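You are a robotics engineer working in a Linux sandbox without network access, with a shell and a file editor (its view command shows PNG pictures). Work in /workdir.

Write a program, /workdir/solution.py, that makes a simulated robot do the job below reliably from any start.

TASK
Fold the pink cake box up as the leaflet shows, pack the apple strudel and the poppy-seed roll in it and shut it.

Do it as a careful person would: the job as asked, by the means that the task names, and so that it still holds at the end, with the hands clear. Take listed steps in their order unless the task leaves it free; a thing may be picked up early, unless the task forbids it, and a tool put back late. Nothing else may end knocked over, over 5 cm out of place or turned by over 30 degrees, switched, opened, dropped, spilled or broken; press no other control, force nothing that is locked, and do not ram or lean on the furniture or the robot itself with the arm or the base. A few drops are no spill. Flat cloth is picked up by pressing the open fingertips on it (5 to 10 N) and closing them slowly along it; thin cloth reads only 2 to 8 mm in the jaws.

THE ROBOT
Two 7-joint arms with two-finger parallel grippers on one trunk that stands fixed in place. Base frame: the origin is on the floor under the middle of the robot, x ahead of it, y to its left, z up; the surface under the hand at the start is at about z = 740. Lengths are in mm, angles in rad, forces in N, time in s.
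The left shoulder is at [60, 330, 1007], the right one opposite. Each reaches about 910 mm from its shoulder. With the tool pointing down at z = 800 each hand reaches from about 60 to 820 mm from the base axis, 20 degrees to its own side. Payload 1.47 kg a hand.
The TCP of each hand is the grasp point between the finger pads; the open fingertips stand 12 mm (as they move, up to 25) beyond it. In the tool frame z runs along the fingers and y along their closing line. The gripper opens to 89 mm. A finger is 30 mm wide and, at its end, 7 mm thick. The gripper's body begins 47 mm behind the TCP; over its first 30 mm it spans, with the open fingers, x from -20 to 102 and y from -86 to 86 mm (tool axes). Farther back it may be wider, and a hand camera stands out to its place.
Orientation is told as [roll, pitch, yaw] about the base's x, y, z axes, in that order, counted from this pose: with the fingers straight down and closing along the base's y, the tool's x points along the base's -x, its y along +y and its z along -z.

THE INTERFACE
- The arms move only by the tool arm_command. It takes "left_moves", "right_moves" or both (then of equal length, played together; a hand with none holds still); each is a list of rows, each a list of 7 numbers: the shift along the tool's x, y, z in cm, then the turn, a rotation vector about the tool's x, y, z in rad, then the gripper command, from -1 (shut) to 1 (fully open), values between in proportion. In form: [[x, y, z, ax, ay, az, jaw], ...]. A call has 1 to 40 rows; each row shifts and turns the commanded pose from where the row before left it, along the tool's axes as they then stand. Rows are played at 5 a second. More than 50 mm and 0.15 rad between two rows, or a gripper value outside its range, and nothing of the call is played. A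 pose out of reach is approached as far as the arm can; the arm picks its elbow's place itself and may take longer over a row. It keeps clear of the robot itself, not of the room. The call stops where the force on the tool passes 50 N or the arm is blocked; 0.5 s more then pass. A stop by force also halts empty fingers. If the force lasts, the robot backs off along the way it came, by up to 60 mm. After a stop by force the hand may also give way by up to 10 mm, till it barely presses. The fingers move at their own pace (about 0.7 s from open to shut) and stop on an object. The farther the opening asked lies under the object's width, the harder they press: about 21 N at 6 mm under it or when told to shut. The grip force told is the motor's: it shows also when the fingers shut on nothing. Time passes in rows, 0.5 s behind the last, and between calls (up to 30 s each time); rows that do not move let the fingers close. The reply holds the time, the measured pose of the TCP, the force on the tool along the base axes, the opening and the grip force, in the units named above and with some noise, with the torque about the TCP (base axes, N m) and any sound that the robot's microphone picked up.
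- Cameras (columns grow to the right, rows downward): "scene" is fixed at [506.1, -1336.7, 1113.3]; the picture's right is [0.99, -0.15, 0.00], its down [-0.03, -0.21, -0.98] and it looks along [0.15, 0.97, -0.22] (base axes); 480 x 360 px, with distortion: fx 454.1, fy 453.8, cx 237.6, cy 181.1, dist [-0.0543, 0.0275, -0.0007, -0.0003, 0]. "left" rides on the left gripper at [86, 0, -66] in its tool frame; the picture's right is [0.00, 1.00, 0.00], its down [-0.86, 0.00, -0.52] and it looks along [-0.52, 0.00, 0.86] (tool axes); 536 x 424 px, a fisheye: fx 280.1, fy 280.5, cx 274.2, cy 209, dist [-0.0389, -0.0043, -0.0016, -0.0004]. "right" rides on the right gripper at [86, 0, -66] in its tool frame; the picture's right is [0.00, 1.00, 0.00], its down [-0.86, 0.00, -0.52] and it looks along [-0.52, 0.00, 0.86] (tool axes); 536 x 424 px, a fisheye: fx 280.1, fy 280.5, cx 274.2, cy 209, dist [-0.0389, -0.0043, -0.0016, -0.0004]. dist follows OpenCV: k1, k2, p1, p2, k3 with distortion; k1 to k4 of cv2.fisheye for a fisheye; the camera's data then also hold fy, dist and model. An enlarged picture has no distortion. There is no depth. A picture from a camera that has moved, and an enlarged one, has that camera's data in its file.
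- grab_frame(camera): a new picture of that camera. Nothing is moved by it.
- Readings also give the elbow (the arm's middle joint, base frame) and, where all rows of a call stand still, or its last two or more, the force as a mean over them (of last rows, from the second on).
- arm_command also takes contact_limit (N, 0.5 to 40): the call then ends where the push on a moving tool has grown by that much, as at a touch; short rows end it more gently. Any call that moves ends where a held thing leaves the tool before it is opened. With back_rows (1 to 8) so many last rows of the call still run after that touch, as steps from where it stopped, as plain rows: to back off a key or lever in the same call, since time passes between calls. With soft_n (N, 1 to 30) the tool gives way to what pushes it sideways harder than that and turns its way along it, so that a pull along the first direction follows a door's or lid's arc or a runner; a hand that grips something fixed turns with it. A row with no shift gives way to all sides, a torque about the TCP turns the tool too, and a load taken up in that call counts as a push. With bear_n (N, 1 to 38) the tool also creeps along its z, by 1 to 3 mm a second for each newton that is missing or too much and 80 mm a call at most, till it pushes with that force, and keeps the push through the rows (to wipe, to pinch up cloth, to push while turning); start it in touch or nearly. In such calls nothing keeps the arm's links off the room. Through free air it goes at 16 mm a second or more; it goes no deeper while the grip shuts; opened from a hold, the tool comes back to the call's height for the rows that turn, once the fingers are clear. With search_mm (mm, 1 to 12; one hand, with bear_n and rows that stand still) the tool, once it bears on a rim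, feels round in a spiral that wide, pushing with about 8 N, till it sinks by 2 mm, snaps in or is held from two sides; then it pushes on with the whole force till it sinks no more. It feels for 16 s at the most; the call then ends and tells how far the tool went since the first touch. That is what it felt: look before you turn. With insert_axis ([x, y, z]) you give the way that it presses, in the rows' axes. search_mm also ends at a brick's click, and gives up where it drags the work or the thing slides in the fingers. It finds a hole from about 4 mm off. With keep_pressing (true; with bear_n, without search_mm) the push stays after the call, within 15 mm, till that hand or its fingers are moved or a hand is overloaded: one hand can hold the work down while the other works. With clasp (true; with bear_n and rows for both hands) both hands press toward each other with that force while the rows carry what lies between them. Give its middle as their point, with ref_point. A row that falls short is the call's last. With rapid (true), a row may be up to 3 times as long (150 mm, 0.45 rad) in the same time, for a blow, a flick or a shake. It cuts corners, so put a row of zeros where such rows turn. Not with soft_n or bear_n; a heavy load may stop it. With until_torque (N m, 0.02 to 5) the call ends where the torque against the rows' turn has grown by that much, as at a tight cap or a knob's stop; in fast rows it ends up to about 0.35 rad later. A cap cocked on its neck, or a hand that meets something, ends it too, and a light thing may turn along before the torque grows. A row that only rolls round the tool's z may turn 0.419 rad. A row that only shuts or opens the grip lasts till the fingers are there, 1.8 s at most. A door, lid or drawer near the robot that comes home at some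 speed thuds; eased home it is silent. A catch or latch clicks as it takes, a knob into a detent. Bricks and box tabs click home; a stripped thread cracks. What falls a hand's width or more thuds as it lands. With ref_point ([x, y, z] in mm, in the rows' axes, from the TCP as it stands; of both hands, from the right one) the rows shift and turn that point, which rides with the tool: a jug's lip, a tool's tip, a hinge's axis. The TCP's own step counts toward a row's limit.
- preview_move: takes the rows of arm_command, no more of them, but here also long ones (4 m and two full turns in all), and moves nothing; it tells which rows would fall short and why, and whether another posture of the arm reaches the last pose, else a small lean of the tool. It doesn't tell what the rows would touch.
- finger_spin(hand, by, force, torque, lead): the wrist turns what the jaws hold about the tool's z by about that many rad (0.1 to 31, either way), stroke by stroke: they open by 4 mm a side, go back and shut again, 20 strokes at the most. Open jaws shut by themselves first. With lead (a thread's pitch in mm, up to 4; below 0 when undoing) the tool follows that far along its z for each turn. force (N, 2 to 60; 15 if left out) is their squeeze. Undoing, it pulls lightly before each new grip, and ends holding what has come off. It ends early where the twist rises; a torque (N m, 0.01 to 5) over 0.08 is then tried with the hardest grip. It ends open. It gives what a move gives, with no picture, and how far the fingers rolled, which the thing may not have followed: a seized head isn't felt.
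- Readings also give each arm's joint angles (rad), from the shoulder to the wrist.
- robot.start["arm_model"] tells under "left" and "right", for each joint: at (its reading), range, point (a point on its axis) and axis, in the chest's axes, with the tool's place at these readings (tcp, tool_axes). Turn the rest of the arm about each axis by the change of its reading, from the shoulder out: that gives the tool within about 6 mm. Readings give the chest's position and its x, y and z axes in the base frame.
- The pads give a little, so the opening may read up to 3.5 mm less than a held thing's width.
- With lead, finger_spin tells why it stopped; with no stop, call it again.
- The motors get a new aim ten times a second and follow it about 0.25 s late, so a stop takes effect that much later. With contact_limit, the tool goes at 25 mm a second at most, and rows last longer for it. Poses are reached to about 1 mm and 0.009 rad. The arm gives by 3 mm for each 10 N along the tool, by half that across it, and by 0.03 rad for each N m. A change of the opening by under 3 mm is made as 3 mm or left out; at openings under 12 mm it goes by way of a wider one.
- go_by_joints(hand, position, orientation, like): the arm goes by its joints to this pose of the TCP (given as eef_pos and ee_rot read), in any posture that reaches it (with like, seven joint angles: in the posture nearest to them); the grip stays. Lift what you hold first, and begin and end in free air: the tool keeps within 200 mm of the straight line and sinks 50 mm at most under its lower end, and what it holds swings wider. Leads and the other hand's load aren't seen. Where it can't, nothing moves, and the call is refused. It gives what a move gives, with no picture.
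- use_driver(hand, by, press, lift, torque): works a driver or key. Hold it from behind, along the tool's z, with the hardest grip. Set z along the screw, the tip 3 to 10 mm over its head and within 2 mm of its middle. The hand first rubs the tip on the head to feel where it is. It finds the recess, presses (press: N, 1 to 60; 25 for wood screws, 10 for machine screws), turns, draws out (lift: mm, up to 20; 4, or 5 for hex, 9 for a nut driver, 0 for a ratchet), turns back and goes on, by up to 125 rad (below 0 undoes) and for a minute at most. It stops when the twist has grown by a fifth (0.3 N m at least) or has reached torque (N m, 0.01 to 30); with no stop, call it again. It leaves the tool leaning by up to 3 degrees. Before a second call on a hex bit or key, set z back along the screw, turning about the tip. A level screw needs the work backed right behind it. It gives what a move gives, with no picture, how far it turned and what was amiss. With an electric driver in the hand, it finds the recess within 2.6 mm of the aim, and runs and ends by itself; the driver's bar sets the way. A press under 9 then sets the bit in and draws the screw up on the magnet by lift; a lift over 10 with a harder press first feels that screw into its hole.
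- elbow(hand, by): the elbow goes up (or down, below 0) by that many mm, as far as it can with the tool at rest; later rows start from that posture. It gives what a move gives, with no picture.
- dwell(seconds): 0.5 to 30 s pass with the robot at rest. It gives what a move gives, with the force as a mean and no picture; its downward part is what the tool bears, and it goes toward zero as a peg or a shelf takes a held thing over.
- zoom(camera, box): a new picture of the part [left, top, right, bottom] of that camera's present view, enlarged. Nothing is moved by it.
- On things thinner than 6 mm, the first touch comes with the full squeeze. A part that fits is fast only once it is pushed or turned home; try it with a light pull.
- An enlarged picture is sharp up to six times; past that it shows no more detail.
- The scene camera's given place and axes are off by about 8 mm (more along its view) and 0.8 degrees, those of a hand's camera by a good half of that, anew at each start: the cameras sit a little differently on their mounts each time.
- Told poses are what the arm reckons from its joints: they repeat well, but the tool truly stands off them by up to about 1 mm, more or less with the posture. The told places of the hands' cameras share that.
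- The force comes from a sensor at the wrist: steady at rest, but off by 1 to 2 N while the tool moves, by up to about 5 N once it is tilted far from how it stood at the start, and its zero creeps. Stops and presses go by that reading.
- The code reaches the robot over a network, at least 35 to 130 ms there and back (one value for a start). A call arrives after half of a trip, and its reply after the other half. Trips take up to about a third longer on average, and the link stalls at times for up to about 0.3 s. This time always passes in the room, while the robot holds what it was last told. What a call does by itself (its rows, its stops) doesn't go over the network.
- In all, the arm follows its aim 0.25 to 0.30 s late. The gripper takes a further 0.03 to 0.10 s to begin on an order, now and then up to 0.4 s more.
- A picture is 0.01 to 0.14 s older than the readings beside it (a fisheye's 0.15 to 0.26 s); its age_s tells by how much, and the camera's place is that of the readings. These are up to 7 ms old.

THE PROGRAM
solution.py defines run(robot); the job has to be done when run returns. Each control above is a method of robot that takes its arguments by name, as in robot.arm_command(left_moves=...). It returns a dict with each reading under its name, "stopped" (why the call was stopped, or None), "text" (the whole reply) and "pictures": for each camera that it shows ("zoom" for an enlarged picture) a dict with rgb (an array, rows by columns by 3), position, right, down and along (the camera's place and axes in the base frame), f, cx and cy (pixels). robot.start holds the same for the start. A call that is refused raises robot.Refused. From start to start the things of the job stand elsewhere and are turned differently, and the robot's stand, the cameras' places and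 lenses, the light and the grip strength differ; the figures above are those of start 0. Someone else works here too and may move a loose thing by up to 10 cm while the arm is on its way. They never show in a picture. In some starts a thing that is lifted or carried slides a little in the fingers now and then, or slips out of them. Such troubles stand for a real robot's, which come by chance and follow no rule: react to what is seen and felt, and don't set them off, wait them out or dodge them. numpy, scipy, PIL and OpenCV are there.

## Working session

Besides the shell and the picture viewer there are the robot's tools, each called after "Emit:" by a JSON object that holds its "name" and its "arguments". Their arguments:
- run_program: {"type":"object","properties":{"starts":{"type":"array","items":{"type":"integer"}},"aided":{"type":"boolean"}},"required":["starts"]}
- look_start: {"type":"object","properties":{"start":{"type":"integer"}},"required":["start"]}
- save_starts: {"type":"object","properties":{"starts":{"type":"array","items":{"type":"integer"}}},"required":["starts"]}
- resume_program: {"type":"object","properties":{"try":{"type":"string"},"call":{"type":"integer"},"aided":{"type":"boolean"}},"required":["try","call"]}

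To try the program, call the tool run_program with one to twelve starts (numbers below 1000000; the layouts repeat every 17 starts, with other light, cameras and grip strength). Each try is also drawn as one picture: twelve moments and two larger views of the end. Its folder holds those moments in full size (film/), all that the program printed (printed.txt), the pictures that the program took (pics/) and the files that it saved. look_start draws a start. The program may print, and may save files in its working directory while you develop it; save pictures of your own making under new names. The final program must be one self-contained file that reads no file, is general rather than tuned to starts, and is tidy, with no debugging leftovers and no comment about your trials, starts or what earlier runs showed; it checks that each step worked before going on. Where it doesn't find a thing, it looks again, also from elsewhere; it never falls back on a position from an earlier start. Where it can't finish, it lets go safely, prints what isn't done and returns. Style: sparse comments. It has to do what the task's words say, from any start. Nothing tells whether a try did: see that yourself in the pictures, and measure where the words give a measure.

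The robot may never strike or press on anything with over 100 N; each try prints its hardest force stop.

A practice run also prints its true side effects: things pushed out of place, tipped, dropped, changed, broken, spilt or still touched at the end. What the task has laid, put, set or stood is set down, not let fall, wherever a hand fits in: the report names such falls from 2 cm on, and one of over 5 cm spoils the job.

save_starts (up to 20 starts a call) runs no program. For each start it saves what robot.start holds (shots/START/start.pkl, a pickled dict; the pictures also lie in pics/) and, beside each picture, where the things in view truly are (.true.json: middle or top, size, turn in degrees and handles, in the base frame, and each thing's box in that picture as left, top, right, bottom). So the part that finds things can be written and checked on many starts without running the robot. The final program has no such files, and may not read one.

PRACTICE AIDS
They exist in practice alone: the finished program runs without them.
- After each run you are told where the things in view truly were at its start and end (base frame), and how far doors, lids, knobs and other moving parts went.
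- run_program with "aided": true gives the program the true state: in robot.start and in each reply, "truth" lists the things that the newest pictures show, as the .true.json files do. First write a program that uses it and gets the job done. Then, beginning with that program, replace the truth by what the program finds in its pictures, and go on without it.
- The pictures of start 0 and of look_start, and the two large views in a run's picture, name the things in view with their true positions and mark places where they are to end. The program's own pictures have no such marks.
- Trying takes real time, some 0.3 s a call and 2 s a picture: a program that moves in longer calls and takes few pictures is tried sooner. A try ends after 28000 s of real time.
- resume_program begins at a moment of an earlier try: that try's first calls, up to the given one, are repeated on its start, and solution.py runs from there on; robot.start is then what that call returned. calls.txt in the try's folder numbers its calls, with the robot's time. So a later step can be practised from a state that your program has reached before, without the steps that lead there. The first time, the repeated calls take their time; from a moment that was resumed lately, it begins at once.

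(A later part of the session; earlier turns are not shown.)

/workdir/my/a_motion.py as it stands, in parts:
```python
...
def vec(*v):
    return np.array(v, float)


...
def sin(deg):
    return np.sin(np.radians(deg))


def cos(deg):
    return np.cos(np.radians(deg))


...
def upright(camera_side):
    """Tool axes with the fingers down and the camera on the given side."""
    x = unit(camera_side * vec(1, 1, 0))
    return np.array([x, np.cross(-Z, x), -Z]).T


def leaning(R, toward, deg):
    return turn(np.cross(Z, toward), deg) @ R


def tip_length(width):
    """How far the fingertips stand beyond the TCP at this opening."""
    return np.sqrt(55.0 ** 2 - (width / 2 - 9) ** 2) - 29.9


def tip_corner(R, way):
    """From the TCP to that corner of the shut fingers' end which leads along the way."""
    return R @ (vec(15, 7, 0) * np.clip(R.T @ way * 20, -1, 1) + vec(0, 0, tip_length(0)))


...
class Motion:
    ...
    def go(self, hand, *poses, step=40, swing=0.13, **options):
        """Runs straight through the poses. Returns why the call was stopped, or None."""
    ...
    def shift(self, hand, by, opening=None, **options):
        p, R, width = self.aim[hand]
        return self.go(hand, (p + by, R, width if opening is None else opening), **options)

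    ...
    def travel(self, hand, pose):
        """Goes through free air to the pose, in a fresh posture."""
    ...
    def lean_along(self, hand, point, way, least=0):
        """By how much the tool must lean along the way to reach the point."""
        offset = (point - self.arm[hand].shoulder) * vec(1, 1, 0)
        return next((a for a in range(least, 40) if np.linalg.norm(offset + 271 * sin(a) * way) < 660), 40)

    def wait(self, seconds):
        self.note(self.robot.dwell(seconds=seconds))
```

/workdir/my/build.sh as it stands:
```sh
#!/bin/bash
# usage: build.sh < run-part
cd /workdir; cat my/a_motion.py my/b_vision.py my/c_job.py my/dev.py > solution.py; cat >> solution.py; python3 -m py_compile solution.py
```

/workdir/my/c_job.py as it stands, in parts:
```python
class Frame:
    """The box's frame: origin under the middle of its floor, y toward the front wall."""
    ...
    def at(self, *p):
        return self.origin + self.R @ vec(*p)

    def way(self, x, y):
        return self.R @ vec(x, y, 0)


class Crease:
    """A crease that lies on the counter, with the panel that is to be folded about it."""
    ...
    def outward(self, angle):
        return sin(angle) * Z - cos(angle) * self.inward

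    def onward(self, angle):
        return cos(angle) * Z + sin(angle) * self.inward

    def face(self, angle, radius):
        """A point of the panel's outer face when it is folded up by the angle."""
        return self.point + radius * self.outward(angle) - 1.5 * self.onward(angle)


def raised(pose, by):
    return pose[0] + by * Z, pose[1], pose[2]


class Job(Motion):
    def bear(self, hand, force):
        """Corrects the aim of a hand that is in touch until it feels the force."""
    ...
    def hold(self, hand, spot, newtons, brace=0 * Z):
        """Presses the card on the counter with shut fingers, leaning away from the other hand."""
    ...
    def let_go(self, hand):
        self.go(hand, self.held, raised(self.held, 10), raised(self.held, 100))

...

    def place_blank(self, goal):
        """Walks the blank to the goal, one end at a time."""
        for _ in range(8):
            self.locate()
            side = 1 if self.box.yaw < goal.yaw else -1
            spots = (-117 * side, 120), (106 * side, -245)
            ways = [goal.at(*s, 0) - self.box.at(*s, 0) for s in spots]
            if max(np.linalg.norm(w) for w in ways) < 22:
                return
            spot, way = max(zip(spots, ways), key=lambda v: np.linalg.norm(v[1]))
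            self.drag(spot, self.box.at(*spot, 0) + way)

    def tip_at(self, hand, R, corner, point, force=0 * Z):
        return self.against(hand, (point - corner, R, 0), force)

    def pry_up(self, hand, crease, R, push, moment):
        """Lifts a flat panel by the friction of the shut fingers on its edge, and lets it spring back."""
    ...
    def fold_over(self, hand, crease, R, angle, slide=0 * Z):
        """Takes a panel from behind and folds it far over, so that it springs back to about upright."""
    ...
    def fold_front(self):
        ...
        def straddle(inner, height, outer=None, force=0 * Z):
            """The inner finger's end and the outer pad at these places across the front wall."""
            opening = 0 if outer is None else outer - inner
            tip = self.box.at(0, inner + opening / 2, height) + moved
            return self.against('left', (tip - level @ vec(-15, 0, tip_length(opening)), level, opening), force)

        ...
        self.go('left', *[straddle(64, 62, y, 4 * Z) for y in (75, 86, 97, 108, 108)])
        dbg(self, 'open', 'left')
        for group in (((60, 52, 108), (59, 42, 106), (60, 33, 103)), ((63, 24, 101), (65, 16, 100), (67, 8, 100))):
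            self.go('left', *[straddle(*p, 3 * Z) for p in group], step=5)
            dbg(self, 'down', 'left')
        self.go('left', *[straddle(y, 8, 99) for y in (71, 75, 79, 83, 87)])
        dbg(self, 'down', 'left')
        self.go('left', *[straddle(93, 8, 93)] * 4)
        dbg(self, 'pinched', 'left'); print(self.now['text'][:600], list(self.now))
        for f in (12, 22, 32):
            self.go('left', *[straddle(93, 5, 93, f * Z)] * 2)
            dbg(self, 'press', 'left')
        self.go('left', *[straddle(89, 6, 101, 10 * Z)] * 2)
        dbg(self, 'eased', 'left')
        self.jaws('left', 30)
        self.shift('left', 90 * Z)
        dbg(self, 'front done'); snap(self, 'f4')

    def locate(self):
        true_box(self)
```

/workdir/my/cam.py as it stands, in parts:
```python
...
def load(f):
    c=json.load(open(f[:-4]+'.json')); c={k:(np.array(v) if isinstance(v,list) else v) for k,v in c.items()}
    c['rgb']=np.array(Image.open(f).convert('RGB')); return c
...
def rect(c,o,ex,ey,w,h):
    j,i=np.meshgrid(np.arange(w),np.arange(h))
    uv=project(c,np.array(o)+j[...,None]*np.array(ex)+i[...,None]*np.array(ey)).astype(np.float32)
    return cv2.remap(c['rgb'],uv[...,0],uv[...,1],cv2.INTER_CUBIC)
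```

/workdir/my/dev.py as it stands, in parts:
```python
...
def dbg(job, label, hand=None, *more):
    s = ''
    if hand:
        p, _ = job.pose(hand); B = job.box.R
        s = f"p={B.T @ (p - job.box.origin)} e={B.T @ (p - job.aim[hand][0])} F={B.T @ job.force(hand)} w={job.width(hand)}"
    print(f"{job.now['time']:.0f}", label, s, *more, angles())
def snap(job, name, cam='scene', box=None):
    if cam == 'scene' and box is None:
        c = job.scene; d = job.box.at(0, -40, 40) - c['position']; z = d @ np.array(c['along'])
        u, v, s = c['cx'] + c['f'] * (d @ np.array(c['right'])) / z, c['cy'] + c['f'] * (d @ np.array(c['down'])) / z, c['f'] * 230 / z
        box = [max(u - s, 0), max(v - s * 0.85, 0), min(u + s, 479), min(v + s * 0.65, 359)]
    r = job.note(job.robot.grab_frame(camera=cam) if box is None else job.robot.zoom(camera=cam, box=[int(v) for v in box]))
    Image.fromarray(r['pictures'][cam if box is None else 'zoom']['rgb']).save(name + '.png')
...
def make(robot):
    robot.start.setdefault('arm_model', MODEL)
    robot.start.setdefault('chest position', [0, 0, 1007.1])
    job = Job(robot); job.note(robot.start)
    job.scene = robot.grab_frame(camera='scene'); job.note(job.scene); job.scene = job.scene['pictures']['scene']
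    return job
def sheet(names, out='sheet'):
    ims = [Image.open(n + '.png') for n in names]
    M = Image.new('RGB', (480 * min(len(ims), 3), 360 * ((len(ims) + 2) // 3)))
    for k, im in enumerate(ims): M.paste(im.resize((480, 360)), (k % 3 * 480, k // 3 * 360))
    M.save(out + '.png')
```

```bash
cd /workdir; python3 - <<'EOF'
s=open('my/c_job.py').read()
a=s.index("        dbg(self, 'pinched', 'left'); print(")
b=s.index("    def locate(self):")
s=s[:a]+'''        self.go('left', *[straddle(93, 5, 93, f * Z) for f in (12, 22, 30, 30)])
        dbg(self, 'pinched', 'left')
        self.go('left', *[straddle(84, 8, 104)] * 3, straddle(84, 65, 104), *[straddle(92, 65)] * 3)
        self.go('left', straddle(92, 53), *[straddle(92, 50, force=f * Z) for f in (10, 20, 28, 28, 28)])
        dbg(self, 'seated', 'left')
        self.go('left', straddle(92, 53), straddle(92, 120))
        dbg(self, 'front done')

    def fold_lid_edges(self):
        back = self.box.way(0, -1)
        for side in (-1, 1):
            inward = self.box.way(-side, 0)
            R = leaning(leaning(upright(back), back, 15), inward, 5 if side < 0 else 12)
            self.travel('right', (self.box.at(140 * side, -270, 140), R, 0))
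            if side < 0:
                self.hold('left', (0, -190), 25, 7 * inward)
            else:
                self.bear('left', 25 * Z + 7 * inward)
            self.locate()
            self.fold_over('right', Crease(self.box.at(87 * side, -215, 0), inward, 39), R, 125, self.box.way(0, -50))
        R = leaning(upright(self.box.way(1, 0)), -back, 5)
        self.travel('right', (self.box.at(0, -380, 140), R, 0))
        self.bear('left', 25 * Z - 7 * back)
        self.locate()
        self.fold_over('right', Crease(self.box.at(0, -327.5, 0), -back, 39.5), R, 170)
        self.let_go('left')

'''+s[b:]
s=s.replace('''    def place_blank(self, goal):''','''    def place_blank(self, goal, handles=((-117, 120), (106, -245))):''')
s=s.replace("spots = (-117 * side, 120), (106 * side, -245)","spots = [(x * side, y) for x, y in handles]")
open('my/c_job.py','w').write(s)
EOF
my/build.sh <<'EOF'
def run(robot):
    job=make(robot); job.locate()
    job.fold_front()
    job.shift('left', vec(-50,200,50))
    job.shift('right', vec(0,0,120))
    job.place_blank(Frame(vec(520,-150,740),0), ((0,45),(0,-280)))
    job.fold_lid_edges()
    snap(job,'f1')
EOF
```

```text
(no output)
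```

Emit:
{"name": "resume_program", "arguments": {"try": "035_start8", "call": 62, "aided": true}}

```text
start 8: the program ran to its end; ended at 271 s after 61 calls; force stops 1, the hardest at 50 N; side effects: none; picture: runs/039_start8/film.png
truly, at the start (base frame, mm): pink cake box middle [637.0, -379.0, 741.0], turned 139.0 degrees; apple strudel middle [598.0, 17.0, 769.0], turned 93.0 degrees; pink cake box inside top [636.0, -380.0, 743.0], turned 139.0 degrees; poppy-seed roll middle [594.0, 101.0, 769.0], turned 93.0 degrees; cooling board middle [596.0, 59.0, 747.0], turned 93.0 degrees; pink cake box right back ear middle [471.0, -394.0, 741.0], turned to 0.0 degrees (shut 90.0, open 0.0); pink cake box right side middle [550.0, -303.0, 741.0], turned to 0.0 degrees (shut 90.0, open 0.0); pink cake box right lid wing middle [401.0, -491.0, 741.0], turned to 0.0 degrees (shut 90.0, open 0.0); pink cake box back wall middle [558.0, -470.0, 741.0], turned to -0.0 degrees (shut 90.0, open 0.0); pink cake box right front ear middle [630.0, -210.0, 741.0], turned to -0.0 degrees (shut 90.0, open 0.0); pink cake box lid middle [483.0, -558.0, 741.0], turned to 0.0 degrees (shut 90.0, open 0.0); pink cake box front wall middle [716.0, -287.0, 741.0], turned to -0.0 degrees (shut 90.0, open 0.0)
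truly, at the end (base frame, mm): pink cake box middle [528.0, -156.0, 742.0], turned -178.0 degrees; apple strudel middle [598.0, 17.0, 769.0], turned 93.0 degrees; pink cake box inside top [528.0, -158.0, 743.0], turned -178.0 degrees; poppy-seed roll middle [594.0, 101.0, 769.0], turned 93.0 degrees; pink cake box lid flap middle [538.0, -480.0, 761.0], turned to 101.3 degrees (shut 90.0, open 0.0); pink cake box lid middle [535.0, -392.0, 741.0], turned to 0.0 degrees (shut 90.0, open 0.0); pink cake box back wall middle [531.0, -277.0, 742.0], turned to -0.0 degrees (shut 90.0, open 0.0); pink cake box right back ear middle [466.0, -252.0, 765.0], turned to 87.1 degrees (shut 90.0, open 0.0); pink cake box left back ear middle [595.0, -250.0, 765.0], turned to 84.2 degrees (shut 90.0, open 0.0); pink cake box left lid wing middle [628.0, -393.0, 759.0], turned to 72.6 degrees (shut 90.0, open 0.0); pink cake box right lid wing middle [429.0, -399.0, 742.0], turned to 0.4 degrees (shut 90.0, open 0.0); pink cake box right side middle [436.0, -159.0, 766.0], turned to 90.1 degrees (shut 90.0, open 0.0); pink cake box left side middle [619.0, -153.0, 766.0], turned to 90.3 degrees (shut 90.0, open 0.0); pink cake box wall top middle [525.0, -63.0, 789.0], turned to 94.2 degrees (shut 90.0, open 0.0); pink cake box inner wall middle [525.0, -66.0, 765.0], turned to 84.9 degrees (shut 90.0, open 0.0); pink cake box front wall middle [525.0, -59.0, 766.0], turned to 89.4 degrees (shut 90.0, open 0.0)
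truly, parts that move: pink cake box right back ear turns from 90 (shut) to 0 (open) degrees: 0 at the start, 0 to 87.6 on the way, 87.1 at the end; pink cake box right side turns from 90 (shut) to 0 (open) degrees: 0 at the start, 0 to 90.2 on the way, 90.1 at the end; pink cake box right lid wing turns from 90 (shut) to 0 (open) degrees: 0 at the start, 0 to 0.5 on the way, 0.4 at the end; pink cake box back wall turns from 90 (shut) to 0 (open) degrees: -0 at the start, -0.7 to 0.4 on the way, -0 at the end; pink cake box right front ear turns from 90 (shut) to 0 (open) degrees: -0 at the start, -0 to 95.6 on the way, 89.6 at the end; pink cake box lid turns from 90 (shut) to 0 (open) degrees: 0 at the start, -0.4 to 0.2 on the way, 0 at the end; pink cake box front wall turns from 90 (shut) to 0 (open) degrees: -0 at the start, -0.1 to 90.8 on the way, 89.4 at the end; pink cake box left back ear turns from 90 (shut) to 0 (open) degrees: 84.7 at the start, 84.2 to 84.7 on the way, 84.2 at the end
 Lside=83 walltop=32 innerwall=27 Lfear=83 |536 -261 -2
159 front up p=[  5.3  66.7 102.2] e=[-0.3  1.1 -0.1] F=[-0.6  3.   2.3] w=0.0 Rfear=94 fwall=91 walltop=34 innerwall=22 Lfear=93 |536 -261 -2
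160 top over p=[ 4.9 60.1 89.1] e=[-0.7 -1.8  3. ] F=[ 0.3 -1.   4.5] w=0.0 Rfear=96 walltop=51 innerwall=26 Lfear=96 |536 -261 -2
162 open p=[ 4.8 81.4 87.2] e=[-1.1 -2.5  1.9] F=[ 0.4 -0.9  3.8] w=44.8 fwall=89 walltop=58 innerwall=23 |536 -261 -2
163 down p=[ 4.7 77.9 58.9] e=[-1.3 -1.3  1.5] F=[ 0.3 -0.1  3.9] w=43.2 Rfear=94 Rside=89 Lside=89 fwall=91 walltop=88 innerwall=34 Lfear=94 |536 -261 -2
165 down p=[ 4.6 79.2 34.5] e=[-1.  -2.1  1.2] F=[ 0.7 -0.9  3.6] w=33.2 Rfear=91 walltop=98 innerwall=52 Lfear=91 |536 -261 -2
167 down p=[ 4.1 88.4 34. ] e=[-1.9 -1.6 -2.5] F=[ 0.4 -3.3  0. ] w=16.5 fwall=89 walltop=74 innerwall=98 |536 -261 -2
  SOUND heard: click, click
170 pinched p=[ 5.5 91.3 31.1] e=[ 4.9 -6.3 25.6] F=[-4.   3.6 29.1] w=9.2 walltop=80 innerwall=100 |536 -261 -2
174 seated p=[ 5.1 88.  77.5] e=[ 3.6 -7.3 25.7] F=[-1.1 -0.  28.1] w=0.0 walltop=94 innerwall=85 |536 -261 -2
176 front done   |536 -261 -2
185 dragged p=[ -7.6 158.8  28.8] e=[ 1.7 -0.6  5.2] F=[-0.2 -2.9  9.2] w=0.0  |530 -173 2
192 dragged p=[  -5.2 -259.6   28.2] e=[ 4.2 -1.6  5.5] F=[ 1.6 -3.4  8.3] w=0.0  |523 -157 1
  STOP stopped in row 2 (left hand): the arm was blocked; the commanded pose is now the measured one
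  STOP stopped in row 2 (left hand): the arm was blocked; the commanded pose is now the measured one
204 hold p=[  -2.1 -188.3   31.3] e=[0. 0. 0.] F=[-0.6  0.7  2. ] w=0.0 False  |522 -157 1
  STOP stopped in row 10 (left hand): the force on the tool passed its limit at 50 N (the readings are from after the stop) (hand on the other arm); the commanded pose is now the measured one
214 pried p=[ -65.8 -206.8   56.8] e=[0. 0. 0.] F=[-1.6 -2.5  0.7] w=0.0 51.0  |528 -156 2
224 over p=[ -22.4 -256.9   56.1] e=[-0.6  0.   0. ] F=[-0.4 -0.3  0.4] w=0.0  |528 -156 2
226 folded   |528 -156 2
234 pried p=[ 106.7 -207.4   60.2] e=[ 9.4 -1.9 11.1] F=[12.2 -1.6  9.3] w=0.0 2.6 Llidwing=58 |529 -157 2
245 over p=[  67.5 -256.    56.5] e=[1.7 0.  3.1] F=[ 1.5 -1.   4.2] w=0.0 Llidwing=126 |529 -157 2
246 folded  Llidwing=73 |529 -157 2
257 pried p=[  -6.9 -351.1   57.8] e=[ 1.1 -9.3  8.2] F=[ -1.5 -12.1  12. ] w=0.0 1.8 lidflap=59 |529 -157 2
267 over p=[  -7.4 -296.4   30.9] e=[ 2.8 -1.8 10. ] F=[-4.7 -1.7 18.9] w=0.0 lidflap=172 |529 -157 2
268 folded  lidflap=101 |529 -157 2
```

```bash
cd /workdir; grep -n "go_by_joints" runs/039_start8/calls.txt | tail -8; python3 - <<'EOF'
s=open('my/c_job.py').read()
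a=s.index("    def fold_lid_edges(self):")
b=s.index("    def locate(self):")
s=s[:a]+'''    def fold_near_wing(self):
        inward, ahead = self.box.way(1, 0), self.box.way(0, 1)
        lean = self.lean_along('left', self.box.at(-40, -212, 0), ahead, 20)
        R = leaning(leaning(upright(-ahead), ahead, lean), inward, 5)
        self.travel('left', (self.box.at(-140, -190, 140), R, 0))
        self.hold('right', (40, -232), 25, 7 * inward)
        self.locate()
        self.fold_over('left', Crease(self.box.at(-87, -205, 0), inward, 39), R, 125)
        self.let_go('right')

    def fold_far_wing(self):
        inward, back = self.box.way(-1, 0), self.box.way(0, -1)
        R = leaning(leaning(upright(back), back, 15), inward, 12)
        self.travel('right', (self.box.at(140, -270, 140), R, 0))
        self.hold('left', (-30, -185), 25, 7 * inward)
        self.locate()
        self.fold_over('right', Crease(self.box.at(87, -210, 0), inward, 39), R, 125, 50 * back)

    def fold_flap(self):
        inward = self.box.way(0, 1)
        R = leaning(upright(self.box.way(1, 0)), inward, 5)
        self.travel('right', (self.box.at(-25, -380, 140), R, 0))
        self.bear('left', 25 * Z + 7 * inward)
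        self.locate()
        self.fold_over('right', Crease(self.box.at(-25, -327.5, 0), inward, 39.5), R, 170)
        self.let_go('left')

    def raise_lid(self):
        inward = self.box.way(0, 1)
        level = upright(self.box.way(1, 0))
        self.travel('right', (self.box.at(0, -345, 140), level, 0))
        self.hold('left', (0, 40), 25, 4 * inward)
        self.locate()
        lid = Crease(self.box.at(0, -96.5, 0), inward, 232.5)

        def pry(a, push, length=lid.length):
            R = leaning(level, inward, np.interp(a, (5, 40, 90), (0, -25, -10)))
            force = push * lid.outward(a) - min(a / 12, 1) * 1.2 * lid.onward(a)
            return self.tip_at('right', R, tip_corner(R, inward - 2 * Z), lid.face(a, length - push / 5), force)

        self.go('right', pry(0, 0, 242), pry(0, 0), pry(0, 5), pry(0, 10), pry(0, 10))
        dbg(self, 'lid push', 'right')
        for group in ((1, 2, 4, 6, 9, 12), (16, 20, 25, 30), (35, 40, 45, 50)):
            self.go('right', *[pry(a, 10, 232.5 - max(a - 10, 0) / 8) for a in group])
            dbg(self, 'lid up', 'right')
        self.go('right', *[pry(a, 0, 215) for a in (55, 65, 75, 85, 95, 100)])
        dbg(self, 'lid up', 'right'); snap(self, 'f1')
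        self.wait(5)
        self.go('right', *[pry(a, 0, 215) for a in (85, 70, 55, 45)], pry(42, 0, 270))
        dbg(self, 'lid free', 'right'); snap(self, 'f2')
        self.let_go('left')
        dbg(self, 'lid done')

'''+s[b:]
open('my/c_job.py','w').write(s)
EOF
my/build.sh <<'EOF'
def run(robot):
    job=make(robot); job.locate()
    job.fold_near_wing()
    job.fold_far_wing()
    job.fold_flap()
    job.raise_lid()
    snap(job,'f3'); sheet(['f1','f2','f3'])
EOF
sed -n '78,92p' runs/039_start8/calls.txt
```

```text
56:56 132.1 s go_by_joints
64:64 149.0 s go_by_joints
81:81 181.4 s go_by_joints
84:84 189.1 s go_by_joints
87:87 195.6 s go_by_joints
88:88 198.3 s go_by_joints
103:103 226.9 s go_by_joints
112:112 248.9 s go_by_joints
78 175.5 s arm_command
79 178.1 s arm_command
80 179.2 s arm_command
81 181.4 s go_by_joints
82 184.6 s arm_command
83 186.8 s arm_command
84 189.1 s go_by_joints
85 191.5 s arm_command
86 193.7 s arm_command
87 195.6 s go_by_joints
88 198.3 s go_by_joints
89 200.5 s arm_command
90 201.9 s arm_command
91 202.9 s arm_command
92 204.4 s arm_command
```

Emit:
{"name": "resume_program", "arguments": {"try": "039_start8", "call": 86, "aided": true}}

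```text
start 8: the program ran to its end; ended at 293 s after 47 calls; force stops 0; side effects: none; picture: runs/040_start8/film.png
truly, at the start (base frame, mm): pink cake box middle [637.0, -379.0, 741.0], turned 139.0 degrees; apple strudel middle [598.0, 17.0, 769.0], turned 93.0 degrees; pink cake box inside top [636.0, -380.0, 743.0], turned 139.0 degrees; poppy-seed roll middle [594.0, 101.0, 769.0], turned 93.0 degrees; cooling board middle [596.0, 59.0, 747.0], turned 93.0 degrees; pink cake box right back ear middle [471.0, -394.0, 741.0], turned to 0.0 degrees (shut 90.0, open 0.0); pink cake box right side middle [550.0, -303.0, 741.0], turned to 0.0 degrees (shut 90.0, open 0.0); pink cake box right lid wing middle [401.0, -491.0, 741.0], turned to 0.0 degrees (shut 90.0, open 0.0); pink cake box back wall middle [558.0, -470.0, 741.0], turned to -0.0 degrees (shut 90.0, open 0.0); pink cake box right front ear middle [630.0, -210.0, 741.0], turned to -0.0 degrees (shut 90.0, open 0.0); pink cake box lid middle [483.0, -558.0, 741.0], turned to 0.0 degrees (shut 90.0, open 0.0); pink cake box front wall middle [716.0, -287.0, 741.0], turned to -0.0 degrees (shut 90.0, open 0.0)
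truly, at the end (base frame, mm): pink cake box middle [524.0, -157.0, 741.0], turned 180.0 degrees; apple strudel middle [598.0, 17.0, 769.0], turned 93.0 degrees; pink cake box inside top [524.0, -159.0, 743.0], turned 180.0 degrees; poppy-seed roll middle [594.0, 101.0, 769.0], turned 93.0 degrees; pink cake box wall top middle [524.0, -64.0, 789.0], turned to 94.1 degrees (shut 90.0, open 0.0); pink cake box inner wall middle [524.0, -67.0, 765.0], turned to 85.0 degrees (shut 90.0, open 0.0); pink cake box front wall middle [524.0, -60.0, 766.0], turned to 89.4 degrees (shut 90.0, open 0.0); pink cake box left front ear middle [586.0, -64.0, 765.0], turned to 89.6 degrees (shut 90.0, open 0.0); pink cake box right front ear middle [462.0, -64.0, 765.0], turned to 89.6 degrees (shut 90.0, open 0.0); pink cake box left side middle [616.0, -157.0, 766.0], turned to 90.3 degrees (shut 90.0, open 0.0); pink cake box right side middle [433.0, -157.0, 766.0], turned to 90.1 degrees (shut 90.0, open 0.0); pink cake box lid flap middle [524.0, -481.0, 761.0], turned to 101.3 degrees (shut 90.0, open 0.0); pink cake box left back ear middle [589.0, -253.0, 765.0], turned to 84.2 degrees (shut 90.0, open 0.0); pink cake box right back ear middle [460.0, -252.0, 765.0], turned to 87.1 degrees (shut 90.0, open 0.0); pink cake box back wall middle [524.0, -278.0, 741.0], turned to 0.0 degrees (shut 90.0, open 0.0); pink cake box lid middle [524.0, -393.0, 741.0], turned to -0.0 degrees (shut 90.0, open 0.0)
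truly, parts that move: pink cake box right back ear turns from 90 (shut) to 0 (open) degrees: 0 at the start, 0 to 87.6 on the way, 87.1 at the end; pink cake box right side turns from 90 (shut) to 0 (open) degrees: 0 at the start, 0 to 90.2 on the way, 90.1 at the end; pink cake box right lid wing turns from 90 (shut) to 0 (open) degrees: 0 at the start, 0 to 124.2 on the way, 71.5 at the end; pink cake box back wall turns from 90 (shut) to 0 (open) degrees: -0 at the start, -0.7 to 0.4 on the way, 0 at the end; pink cake box right front ear turns from 90 (shut) to 0 (open) degrees: -0 at the start, -0 to 95.6 on the way, 89.6 at the end; pink cake box lid turns from 90 (shut) to 0 (open) degrees: 0 at the start, -0.4 to 0.2 on the way, -0 at the end; pink cake box front wall turns from 90 (shut) to 0 (open) degrees: -0 at the start, -0.1 to 90.8 on the way, 89.4 at the end; pink cake box left back ear turns from 90 (shut) to 0 (open) degrees: 84.7 at the start, 84.2 to 84.7 on the way, 84.2 at the end
202 hold p=[  40.  -226.    30.2] e=[11.2 -2.4 17.2] F=[ 5.5  0.3 24.9] w=0.0 True walltop=94 fwall=89 Rfear=90 innerwall=85 Lbear=84 Lfear=90 Rbear=87 Rside=90 Lside=90 |523 -157 1
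208 pried p=[-110.3 -200.    61. ] e=[-10.2  -4.1   7.5] F=[-11.3   2.3  10. ] w=0.0 2.2 Rlidwing=62 |525 -157 0
218 over p=[ -72.8 -202.3   57.7] e=[-4.4 -2.9  2.5] F=[-3.2 -1.9  2.3] w=0.0 Rlidwing=124 |525 -157 0
221 folded  Rlidwing=72 |525 -157 0
229 hold p=[ -28.8 -186.2   30.7] e=[ -1.4 -10.7  28. ] F=[-7.1  1.6 26.3] w=0.0 True  |524 -157 0
234 pried p=[ 106.6 -201.4   60.3] e=[ 9.6 -1.4 11. ] F=[12.1 -1.4  9.8] w=0.0 2.2 Llidwing=59 |525 -158 0
244 over p=[  69.  -250.5   56.4] e=[2.2 1.2 3. ] F=[1.7 1.1 3.8] w=0.0 Llidwing=125 |525 -158 0
246 folded  Llidwing=72 |525 -158 0
254 pried p=[ -25.1 -349.6   58.1] e=[ 1.9 -8.3  8.2] F=[ -0.5 -11.7  12.1] w=0.0 2.9 lidflap=60 |525 -158 0
265 over p=[ -28.  -295.2   31.1] e=[ 1.9 -1.2  9.7] F=[-5.8 -2.5 19.7] w=0.0 lidflap=172 |525 -158 0
266 folded  lidflap=101 |525 -158 0
274 hold p=[ 3.2 36.8 30.6] e=[ 7.8 -2.7 19.9] F=[-0.1  3.6 23.8] w=0.0 True  |524 -157 0
276 lid push p=[   0.4 -334.    24.8] e=[-0.5 -7.3  1.5] F=[ -1.3 -10.3   2.5] w=0.0 lidflap=144 |524 -157 0
278 lid up p=[   0.3 -323.3   69.7] e=[0.1 0.3 0.1] F=[-0.4 -0.4  0.1] w=0.0 lidflap=102 |524 -157 0
280 lid up p=[  -1.  -300.2  130.8] e=[-0.2  0.8 -0.2] F=[-0.4 -0.3  0.1] w=0.0  |524 -157 0
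281 lid up p=[  -1.9 -250.4  187.9] e=[-0.6  0.7 -0.1] F=[-0.5 -0.5  0.4] w=0.0  |524 -157 0
284 lid up p=[  0.2 -70.5 236.1] e=[0.2 0.3 0. ] F=[-0.5 -0.4  0.3] w=0.0  |524 -157 0
292 lid free p=[  -0.4 -314.3  200.6] e=[-0.5 -0.3 -0.3] F=[-0.5 -0.5  0. ] w=0.0  |524 -157 0
293 lid done   |524 -157 0
```

```bash
cd /workdir; grep -n "go_by_joints" runs/040_start8/calls.txt | tail -3; python3 - <<'EOF'
s=open('my/c_job.py').read()
s=s.replace('''        level = upright(self.box.way(1, 0))
        self.travel('right', (self.box.at(0, -345, 140), level, 0))''','''        level = upright(-inward)
        self.travel('right', (self.box.at(0, -355, 140), level, 0))''')
s=s.replace("np.interp(a, (5, 40, 90), (0, -25, -10))","np.interp(a, (8, 40, 90), (3, -25, -10))")
s=s.replace("self.go('right', pry(0, 0, 242), pry(0, 0), pry(0, 5), pry(0, 10), pry(0, 10))","self.go('right', raised(pry(0, 0, 242), 8), raised(pry(0, 0, 242), -1.5), raised(pry(0, 0), -1.5), raised(pry(0, 5), -1.5), pry(0, 10), pry(0, 10))")
open('my/c_job.py','w').write(s)
EOF
my/build.sh <<'EOF'
def run(robot):
    job=make(robot); job.locate()
    job.raise_lid()
    snap(job,'f3'); sheet(['f1','f2','f3'])
EOF
```

```text
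110:110 248.5 s go_by_joints
119:119 269.6 s go_by_joints
120:120 271.2 s go_by_joints
```

Emit:
{"name": "resume_program", "arguments": {"try": "040_start8", "call": 118, "aided": true}}

```text
start 8: the program ran to its end; ended at 296 s after 16 calls; force stops 0; side effects: none; picture: runs/041_start8/film.png
truly, at the start (base frame, mm): pink cake box middle [637.0, -379.0, 741.0], turned 139.0 degrees; apple strudel middle [598.0, 17.0, 769.0], turned 93.0 degrees; pink cake box inside top [636.0, -380.0, 743.0], turned 139.0 degrees; poppy-seed roll middle [594.0, 101.0, 769.0], turned 93.0 degrees; cooling board middle [596.0, 59.0, 747.0], turned 93.0 degrees; pink cake box right back ear middle [471.0, -394.0, 741.0], turned to 0.0 degrees (shut 90.0, open 0.0); pink cake box right side middle [550.0, -303.0, 741.0], turned to 0.0 degrees (shut 90.0, open 0.0); pink cake box right lid wing middle [401.0, -491.0, 741.0], turned to 0.0 degrees (shut 90.0, open 0.0); pink cake box back wall middle [558.0, -470.0, 741.0], turned to -0.0 degrees (shut 90.0, open 0.0); pink cake box right front ear middle [630.0, -210.0, 741.0], turned to -0.0 degrees (shut 90.0, open 0.0); pink cake box lid middle [483.0, -558.0, 741.0], turned to 0.0 degrees (shut 90.0, open 0.0); pink cake box front wall middle [716.0, -287.0, 741.0], turned to -0.0 degrees (shut 90.0, open 0.0)
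truly, at the end (base frame, mm): pink cake box middle [524.0, -157.0, 742.0], turned 180.0 degrees; apple strudel middle [598.0, 17.0, 769.0], turned 93.0 degrees; pink cake box inside top [524.0, -159.0, 743.0], turned 180.0 degrees; poppy-seed roll middle [594.0, 101.0, 769.0], turned 93.0 degrees; pink cake box wall top middle [524.0, -63.0, 789.0], turned to 94.1 degrees (shut 90.0, open 0.0); pink cake box inner wall middle [524.0, -67.0, 765.0], turned to 85.1 degrees (shut 90.0, open 0.0); pink cake box front wall middle [524.0, -60.0, 766.0], turned to 89.4 degrees (shut 90.0, open 0.0); pink cake box left front ear middle [586.0, -64.0, 765.0], turned to 89.6 degrees (shut 90.0, open 0.0); pink cake box lid flap middle [523.0, -473.0, 798.0], turned to 101.1 degrees (shut 90.0, open 0.0); pink cake box left side middle [615.0, -157.0, 766.0], turned to 90.3 degrees (shut 90.0, open 0.0); pink cake box right side middle [432.0, -157.0, 766.0], turned to 90.1 degrees (shut 90.0, open 0.0); pink cake box left back ear middle [588.0, -253.0, 765.0], turned to 84.2 degrees (shut 90.0, open 0.0); pink cake box right back ear middle [459.0, -251.0, 765.0], turned to 87.1 degrees (shut 90.0, open 0.0); pink cake box lid middle [523.0, -391.0, 761.0], turned to 12.2 degrees (shut 90.0, open 0.0); pink cake box left lid wing middle [616.0, -391.0, 779.0], turned to 72.1 degrees (shut 90.0, open 0.0); pink cake box right lid wing middle [430.0, -390.0, 779.0], turned to 71.5 degrees (shut 90.0, open 0.0)
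truly, parts that move: pink cake box right back ear turns from 90 (shut) to 0 (open) degrees: 0 at the start, 0 to 87.1 on the way, 87.1 at the end; pink cake box right side turns from 90 (shut) to 0 (open) degrees: 0 at the start, 0 to 90.2 on the way, 90.1 at the end; pink cake box right lid wing turns from 90 (shut) to 0 (open) degrees: 0 at the start, 0 to 124.2 on the way, 71.5 at the end; pink cake box back wall turns from 90 (shut) to 0 (open) degrees: -0 at the start, -0.2 to 0.2 on the way, 0 at the end; pink cake box right front ear turns from 90 (shut) to 0 (open) degrees: -0 at the start, -0 to 89.6 on the way, 89.6 at the end; pink cake box lid turns from 90 (shut) to 0 (open) degrees: 0 at the start, -0.3 to 49.6 on the way, 12.2 at the end; pink cake box front wall turns from 90 (shut) to 0 (open) degrees: -0 at the start, -0 to 89.4 on the way, 89.4 at the end; pink cake box lid flap turns from 90 (shut) to 0 (open) degrees: 0.3 at the start, 0.2 to 172 on the way, 101.1 at the end
276 hold p=[ 2.9 36.6 30.9] e=[ 7.1 -3.2 20. ] F=[ 0.2  3.9 23.9] w=0.0 True lidflap=101 Rlidwing=72 Rbear=87 Lbear=84 Llidwing=72 Rside=90 Lside=90 walltop=94 innerwall=85 Rfear=90 fwall=89 |524 -157 0
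278 lid push p=[   0.1 -342.1   25.4] e=[-0.9 -8.7  1.2] F=[  0.4 -12.9   0.1] w=0.0 lidflap=108 |524 -157 0
280 lid up p=[  -0.3 -337.1   71.8] e=[-0.7 -7.2  1.4] F=[ -1.1 -11.1   2. ] w=0.0 lidflap=110 lid=10 |524 -157 0
281 lid up p=[  -0.2 -312.1  130.9] e=[ 0.4 -3.7  1.8] F=[ 0.4 -5.7  3. ] w=0.0 lidflap=102 lid=35 |524 -157 0
283 lid up p=[  -1.9 -259.1  184.5] e=[-0.7 -0.7 -0.3] F=[ 0.7 -2.   1.1] w=0.0 lid=50 |524 -157 0
285 lid up p=[ -0.1 -78.9 235.1] e=[-0.1 -0.2  0.4] F=[-0.6 -0.3  0.4] w=0.0 lid=12 |524 -157 0
294 lid free p=[  -0.1 -321.   197.7] e=[-0.2  0.3  0.1] F=[-0.5 -0.4  0.3] w=0.0 Lfear=90 |524 -157 0
296 lid done   |524 -157 0
```

```bash
cd /workdir; python3 - <<'EOF'
s=open('my/c_job.py').read()
a=s.index("    def raise_lid(self):")
b=s.index("    def locate(self):")
s=s[:a]+'''    def behind_lid(self, angle, radius, lean, pivot=(-96.5, 0)):
        """The right hand's leading corner at this place round the pivot, with the tool leaning back."""
        inward = self.box.way(0, 1)
        R = leaning(upright(inward), inward, -lean)
        point = Crease(self.box.at(0, *pivot), inward, radius).face(angle, radius)
        return point - R @ vec(15, 0, tip_length(0)), R, 0

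    def raise_lid(self):
        inward = self.box.way(0, 1)
        R = leaning(upright(inward), inward, 3)
        self.travel('right', (self.box.at(0, -355, 140), R, 0))
        self.hold('left', (0, 40), 22, 4 * inward)
        self.locate()
        self.pry_up('right', Crease(self.box.at(0, -144.5, 0), inward, 184.5), R, 9, 150)
        dbg(self, 'lid pried')
        self.go('right', self.behind_lid(15, 275, 20), self.behind_lid(8, 255, 45), self.behind_lid(8, 200, 45))
        dbg(self, 'lid under', 'right')
        for group in ((15, 22, 30), (38, 46, 54), (62, 70, 78), (86, 94, 102)):
            self.go('right', *[self.behind_lid(a, np.interp(a, (20, 90), (195, 205)), np.interp(a, (30, 90), (45, 20))) for a in group])
            dbg(self, 'lid up', 'right')
        snap(self, 'f1')
        self.wait(5)
        self.go('right', *[self.behind_lid(a, 200, 35) for a in (85, 70, 55, 40, 30)], self.behind_lid(27, 270, 30))
        dbg(self, 'lid free', 'right'); snap(self, 'f2')
        self.let_go('left')
        dbg(self, 'lid done')

'''+s[b:]
open('my/c_job.py','w').write(s)
EOF
my/build.sh <<'EOF'
def run(robot):
    job=make(robot); job.locate()
    job.raise_lid()
    snap(job,'f3'); sheet(['f1','f2','f3'])
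EOF
```

```text
(no output)
```

Emit:
{"name": "resume_program", "arguments": {"try": "040_start8", "call": 118, "aided": true}}

```text
start 8: the program ran to its end; ended at 303 s after 20 calls; force stops 0; side effects: none; picture: runs/042_start8/film.png
truly, at the start (base frame, mm): pink cake box middle [637.0, -379.0, 741.0], turned 139.0 degrees; apple strudel middle [598.0, 17.0, 769.0], turned 93.0 degrees; pink cake box inside top [636.0, -380.0, 743.0], turned 139.0 degrees; poppy-seed roll middle [594.0, 101.0, 769.0], turned 93.0 degrees; cooling board middle [596.0, 59.0, 747.0], turned 93.0 degrees; pink cake box right back ear middle [471.0, -394.0, 741.0], turned to 0.0 degrees (shut 90.0, open 0.0); pink cake box right side middle [550.0, -303.0, 741.0], turned to 0.0 degrees (shut 90.0, open 0.0); pink cake box right lid wing middle [401.0, -491.0, 741.0], turned to 0.0 degrees (shut 90.0, open 0.0); pink cake box back wall middle [558.0, -470.0, 741.0], turned to -0.0 degrees (shut 90.0, open 0.0); pink cake box right front ear middle [630.0, -210.0, 741.0], turned to -0.0 degrees (shut 90.0, open 0.0); pink cake box lid middle [483.0, -558.0, 741.0], turned to 0.0 degrees (shut 90.0, open 0.0); pink cake box front wall middle [716.0, -287.0, 741.0], turned to -0.0 degrees (shut 90.0, open 0.0)
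truly, at the end (base frame, mm): pink cake box middle [524.0, -157.0, 742.0], turned 180.0 degrees; apple strudel middle [598.0, 17.0, 769.0], turned 93.0 degrees; pink cake box inside top [524.0, -159.0, 743.0], turned 180.0 degrees; poppy-seed roll middle [594.0, 101.0, 769.0], turned 93.0 degrees; pink cake box lid flap middle [523.0, -467.0, 818.0], turned to 95.5 degrees (shut 90.0, open 0.0); pink cake box wall top middle [524.0, -63.0, 789.0], turned to 94.1 degrees (shut 90.0, open 0.0); pink cake box inner wall middle [524.0, -67.0, 765.0], turned to 85.0 degrees (shut 90.0, open 0.0); pink cake box front wall middle [524.0, -60.0, 766.0], turned to 89.4 degrees (shut 90.0, open 0.0); pink cake box left front ear middle [586.0, -64.0, 765.0], turned to 89.6 degrees (shut 90.0, open 0.0); pink cake box right front ear middle [462.0, -63.0, 765.0], turned to 89.6 degrees (shut 90.0, open 0.0); pink cake box left side middle [615.0, -157.0, 766.0], turned to 90.3 degrees (shut 90.0, open 0.0); pink cake box right side middle [432.0, -157.0, 766.0], turned to 90.1 degrees (shut 90.0, open 0.0); pink cake box lid middle [523.0, -388.0, 771.0], turned to 18.5 degrees (shut 90.0, open 0.0); pink cake box left back ear middle [588.0, -253.0, 765.0], turned to 84.2 degrees (shut 90.0, open 0.0); pink cake box right back ear middle [459.0, -251.0, 765.0], turned to 87.1 degrees (shut 90.0, open 0.0); pink cake box left lid wing middle [616.0, -386.0, 789.0], turned to 72.1 degrees (shut 90.0, open 0.0)
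truly, parts that move: pink cake box right back ear turns from 90 (shut) to 0 (open) degrees: 0 at the start, 0 to 87.1 on the way, 87.1 at the end; pink cake box right side turns from 90 (shut) to 0 (open) degrees: 0 at the start, 0 to 90.1 on the way, 90.1 at the end; pink cake box right lid wing turns from 90 (shut) to 0 (open) degrees: 0 at the start, 0 to 71.5 on the way, 71.5 at the end; pink cake box back wall turns from 90 (shut) to 0 (open) degrees: -0 at the start, -0 to 10.7 on the way, 0 at the end; pink cake box right front ear turns from 90 (shut) to 0 (open) degrees: -0 at the start, -0 to 89.6 on the way, 89.6 at the end; pink cake box lid turns from 90 (shut) to 0 (open) degrees: 0 at the start, 0 to 77.2 on the way, 18.5 at the end; pink cake box front wall turns from 90 (shut) to 0 (open) degrees: -0 at the start, -0 to 89.4 on the way, 89.4 at the end; pink cake box lid flap turns from 90 (shut) to 0 (open) degrees: 101.3 at the start, 95.5 to 103.1 on the way, 95.5 at the end
277 hold p=[ 2.  35.7 30.8] e=[ 5.7 -3.2 17.3] F=[ 0.6  3.  20.3] w=0.0 True lidflap=101 Rlidwing=72 Rbear=87 Lbear=84 Llidwing=72 Rside=90 Lside=90 walltop=94 innerwall=85 Lfear=90 |524 -157 0
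283 pried p=[  -0.6 -246.5  186.3] e=[ 1.3 -3.2  4.5] F=[ 1.  -5.8  7.9] w=0.0 1.8 lid=61 |524 -157 0
284 lid pried  lid=21 |524 -157 0
287 lid under p=[  -0.7 -323.3   33.7] e=[-0.7 -0.7 -0.8] F=[-1.  -1.2  0.2] w=0.0  |524 -157 0
288 lid up p=[  -0.8 -295.2  104.3] e=[-0.8 -0.  -0.7] F=[-0.8 -1.2  0.1] w=0.0 lid=35 bwall=4 |524 -157 0
289 lid up p=[  -0.8 -241.8  173.1] e=[-0.8 -0.4 -0.6] F=[-0.7 -1.4  0.4] w=0.0 lid=54 bwall=11 |524 -157 0
291 lid up p=[  -0.8 -164.8  215.1] e=[-0.8 -0.7 -0.7] F=[-0.9 -2.   1.1] w=0.0 lid=77 bwall=9 |524 -157 0
292 lid up p=[ -0.7 -78.1 219.9] e=[-0.7 -0.3 -0.2] F=[-0.4 -0.3  0.3] w=0.0 lid=26 bwall=0 |524 -157 0
301 lid free p=[  -0.4 -362.6  135.8] e=[-0.4  0.3 -0.5] F=[-0.6 -0.3  0.1] w=0.0 lidflap=96 lid=18 fwall=89 |524 -157 0
303 lid done   |524 -157 0
```

```bash
cd /workdir; cat my/cam.py; cat my/lay.py | head -40
```

```text
import numpy as np, cv2, json
from PIL import Image
def load(f):
    c=json.load(open(f[:-4]+'.json')); c={k:(np.array(v) if isinstance(v,list) else v) for k,v in c.items()}
    c['rgb']=np.array(Image.open(f).convert('RGB')); return c
def project(c,P):
    d=np.asarray(P,float)-c['position']; x,y,z=d@c['right'],d@c['down'],d@c['along']
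    m=c.get('model'); fy=c.get('fy',c['f'])
    if m=='fisheye':
        r=np.hypot(x,y)+1e-9; t=np.arctan2(r,z); k=c['dist']; t2=t*t
        s=t*(1+t2*(k[0]+t2*(k[1]+t2*(k[2]+t2*k[3]))))/r; u,v=x*s,y*s; bad=t>1.35
    else:
        bad=z<1; z=np.maximum(z,1); u,v=x/z,y/z
        if m=='radial':
            k1,k2,p1,p2,k3=c['dist']; r2=u*u+v*v; s=1+r2*(k1+r2*(k2+r2*k3)); bad|=r2>1
            u,v=u*s+2*p1*u*v+p2*(r2+2*u*u),v*s+p1*(r2+2*v*v)+2*p2*u*v
    out=np.stack([u*c['f']+c['cx'],v*fy+c['cy']],-1); out[bad]=-1e4
    return out
def rect(c,o,ex,ey,w,h):
    j,i=np.meshgrid(np.arange(w),np.arange(h))
    uv=project(c,np.array(o)+j[...,None]*np.array(ex)+i[...,None]*np.array(ey)).astype(np.float32)
    return cv2.remap(c['rgb'],uv[...,0],uv[...,1],cv2.INTER_CUBIC)
import json,numpy as np,cv2,sys
sys.path.insert(0,'my')
from cam import *
from PIL import Image,ImageDraw
ims=[]
for i in range(17):
    T={}
    for c in ['scene','left','right']:
        for t in json.load(open(f'shots/{i}/pics/000_{c}.true.json'))['things']: T[t['name']]=t
    b=T['pink cake box']; bo=T.get('cooling board',dict(centre=[0,0],yaw=0))
    s=f"{i:2d} box {b['centre'][:2]} {(b['yaw']+360)%360-180:.0f} board {bo['centre'][:2]} {bo['yaw']}"
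    for n,t in T.items():
        if not n.startswith('pink') and n not in('cooling board','apple strudel','poppy-seed roll'): s+=f" | {n} {t.get('centre')} {t.get('size')} {t.get('yaw')}"
    print(s)
    out=None
    for c in('right','left'):
        cam=load(f'shots/{i}/pics/000_{c}.png')
        im=rect(cam,[1050,550,740],[0,-4,0],[-4,0,0],340,200)
        if out is None: out=im
        else: out[:,:120]=im[:,:120]
    I=Image.fromarray(out); d=ImageDraw.Draw(I); d.text((2,2),str(i),fill=(255,255,0))
    for x in (400,500,600,700,800): d.line([0,(1050-x)/4,6,(1050-x)/4],fill=(0,255,0))
    d.line([137,0,137,200],fill=(0,255,0))
    ims.append(I)
M=Image.new('RGB',(340*4,200*5))
for k,I in enumerate(ims): M.paste(I,(k%4*340,k//4*200))
M.save('my/m.png')
```

View /workdir/my/blank.png

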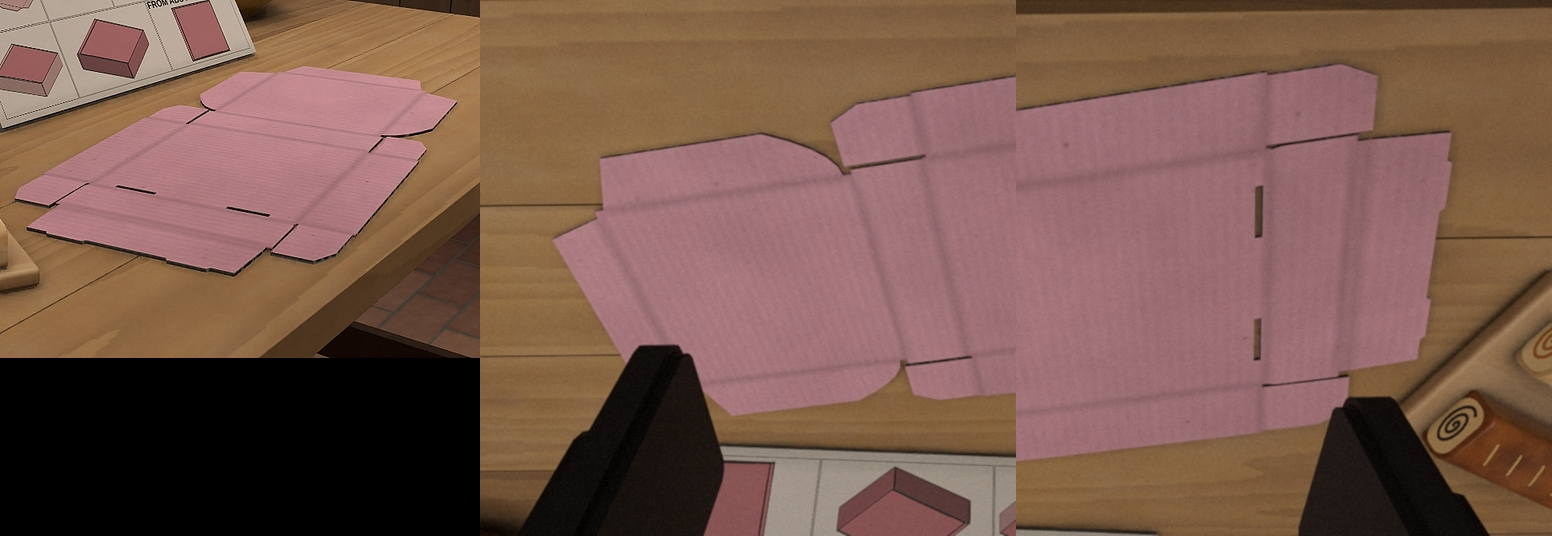

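```bash
cd /workdir; ls runs/002_start7/pics runs/003_start2/pics runs/004_start7/pics | head -60; cat my/geo.py | head -30
```

```text
runs/002_start7/pics:
000_left.json
000_left.png
000_right.json
000_right.png
000_scene.json
000_scene.png
001_zoom.json
001_zoom.png
002_zoom.json
002_zoom.png
003_zoom.json
003_zoom.png
004_zoom.json
004_zoom.png
005_zoom.json
005_zoom.png
006_zoom.json
006_zoom.png
007_zoom.json
007_zoom.png
008_zoom.json
008_zoom.png
009_zoom.json
009_zoom.png

runs/003_start2/pics:
000_left.json
000_left.png
000_right.json
000_right.png
000_scene.json
000_scene.png
002_right.json
002_right.png
003_zoom.json
003_zoom.png
006_right.json
006_right.png
007_zoom.json
007_zoom.png
014_right.json
014_right.png
015_scene.json
015_scene.png

runs/004_start7/pics:
000_left.json
000_left.png
000_right.json
000_right.png
000_scene.json
000_scene.png
069_scene.json
069_scene.png
070_zoom.json
070_zoom.png
071_left.json
071_left.png
072_right.json
import json,numpy as np,collections
D=collections.defaultdict(list)
for i in range(17):
    T={}
    for c in ['scene','left','right']:
        for t in json.load(open(f'shots/{i}/pics/000_{c}.true.json'))['things']: T[t['name']]=t
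    b=T['pink cake box']; c=np.array(b['centre']); 
    far=[t for n,t in T.items() if n in('pink cake box lid flap','pink cake box lid')]
    if far:
        f=max(far,key=lambda t:np.linalg.norm(np.array(t['pivot'])-c)); d=c-np.array(f['pivot']); 
        psi=np.arctan2(d[1],d[0])-np.pi/2
    else: psi=np.radians(b['yaw']-180)
    R=np.array([[np.cos(psi),-np.sin(psi),0],[np.sin(psi),np.cos(psi),0],[0,0,1]])
    for n,t in T.items():
        if n.startswith('pink cake box ') and 'pivot' in t:
            D[n].append(np.r_[R.T@(np.array(t['pivot'])-c),R.T@(np.array(t['centre'])-c)])
np.set_printoptions(precision=1,suppress=True)
for n,v in D.items(): print(n,len(v),np.mean(v,0),np.std(v,0).max().round(2))
```

```bash
cd /workdir; python3 - <<'EOF'
import sys; sys.path.insert(0,'my')
from cam import *
import json
from PIL import Image, ImageDraw
out=[]
for f in ['runs/003_start2/pics/002_right.png','runs/003_start2/pics/006_right.png']:
    c=load(f); print(c['position'])
    psi=np.radians(-1); o=np.array([652,-252,743.]); ex=np.array([np.cos(psi),np.sin(psi),0]); ey=np.array([-np.sin(psi),np.cos(psi),0])
    s=0.4
    im=rect(c,o+160*ex+220*ey,-s*ey,-s*ex,1520,800)
    I=Image.fromarray(im); d=ImageDraw.Draw(I)
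    for Yv in range(-380,221,20):
        u=(220-Yv)/s; d.line([u,0,u,8],fill='yellow'); d.text((u-10,10),str(Yv),fill='yellow')
    for Xv in range(-160,161,20):
        v=(160-Xv)/s; d.line([0,v,8,v],fill='yellow'); d.text((10,v-5),str(Xv),fill='yellow')
    out.append(I)
out[0].save('my/m.png'); out[1].save('my/m2.png')
EOF
```

```text
[ 580.6 -191.6 1034.9]
[ 575.8 -472.3 1035. ]
```

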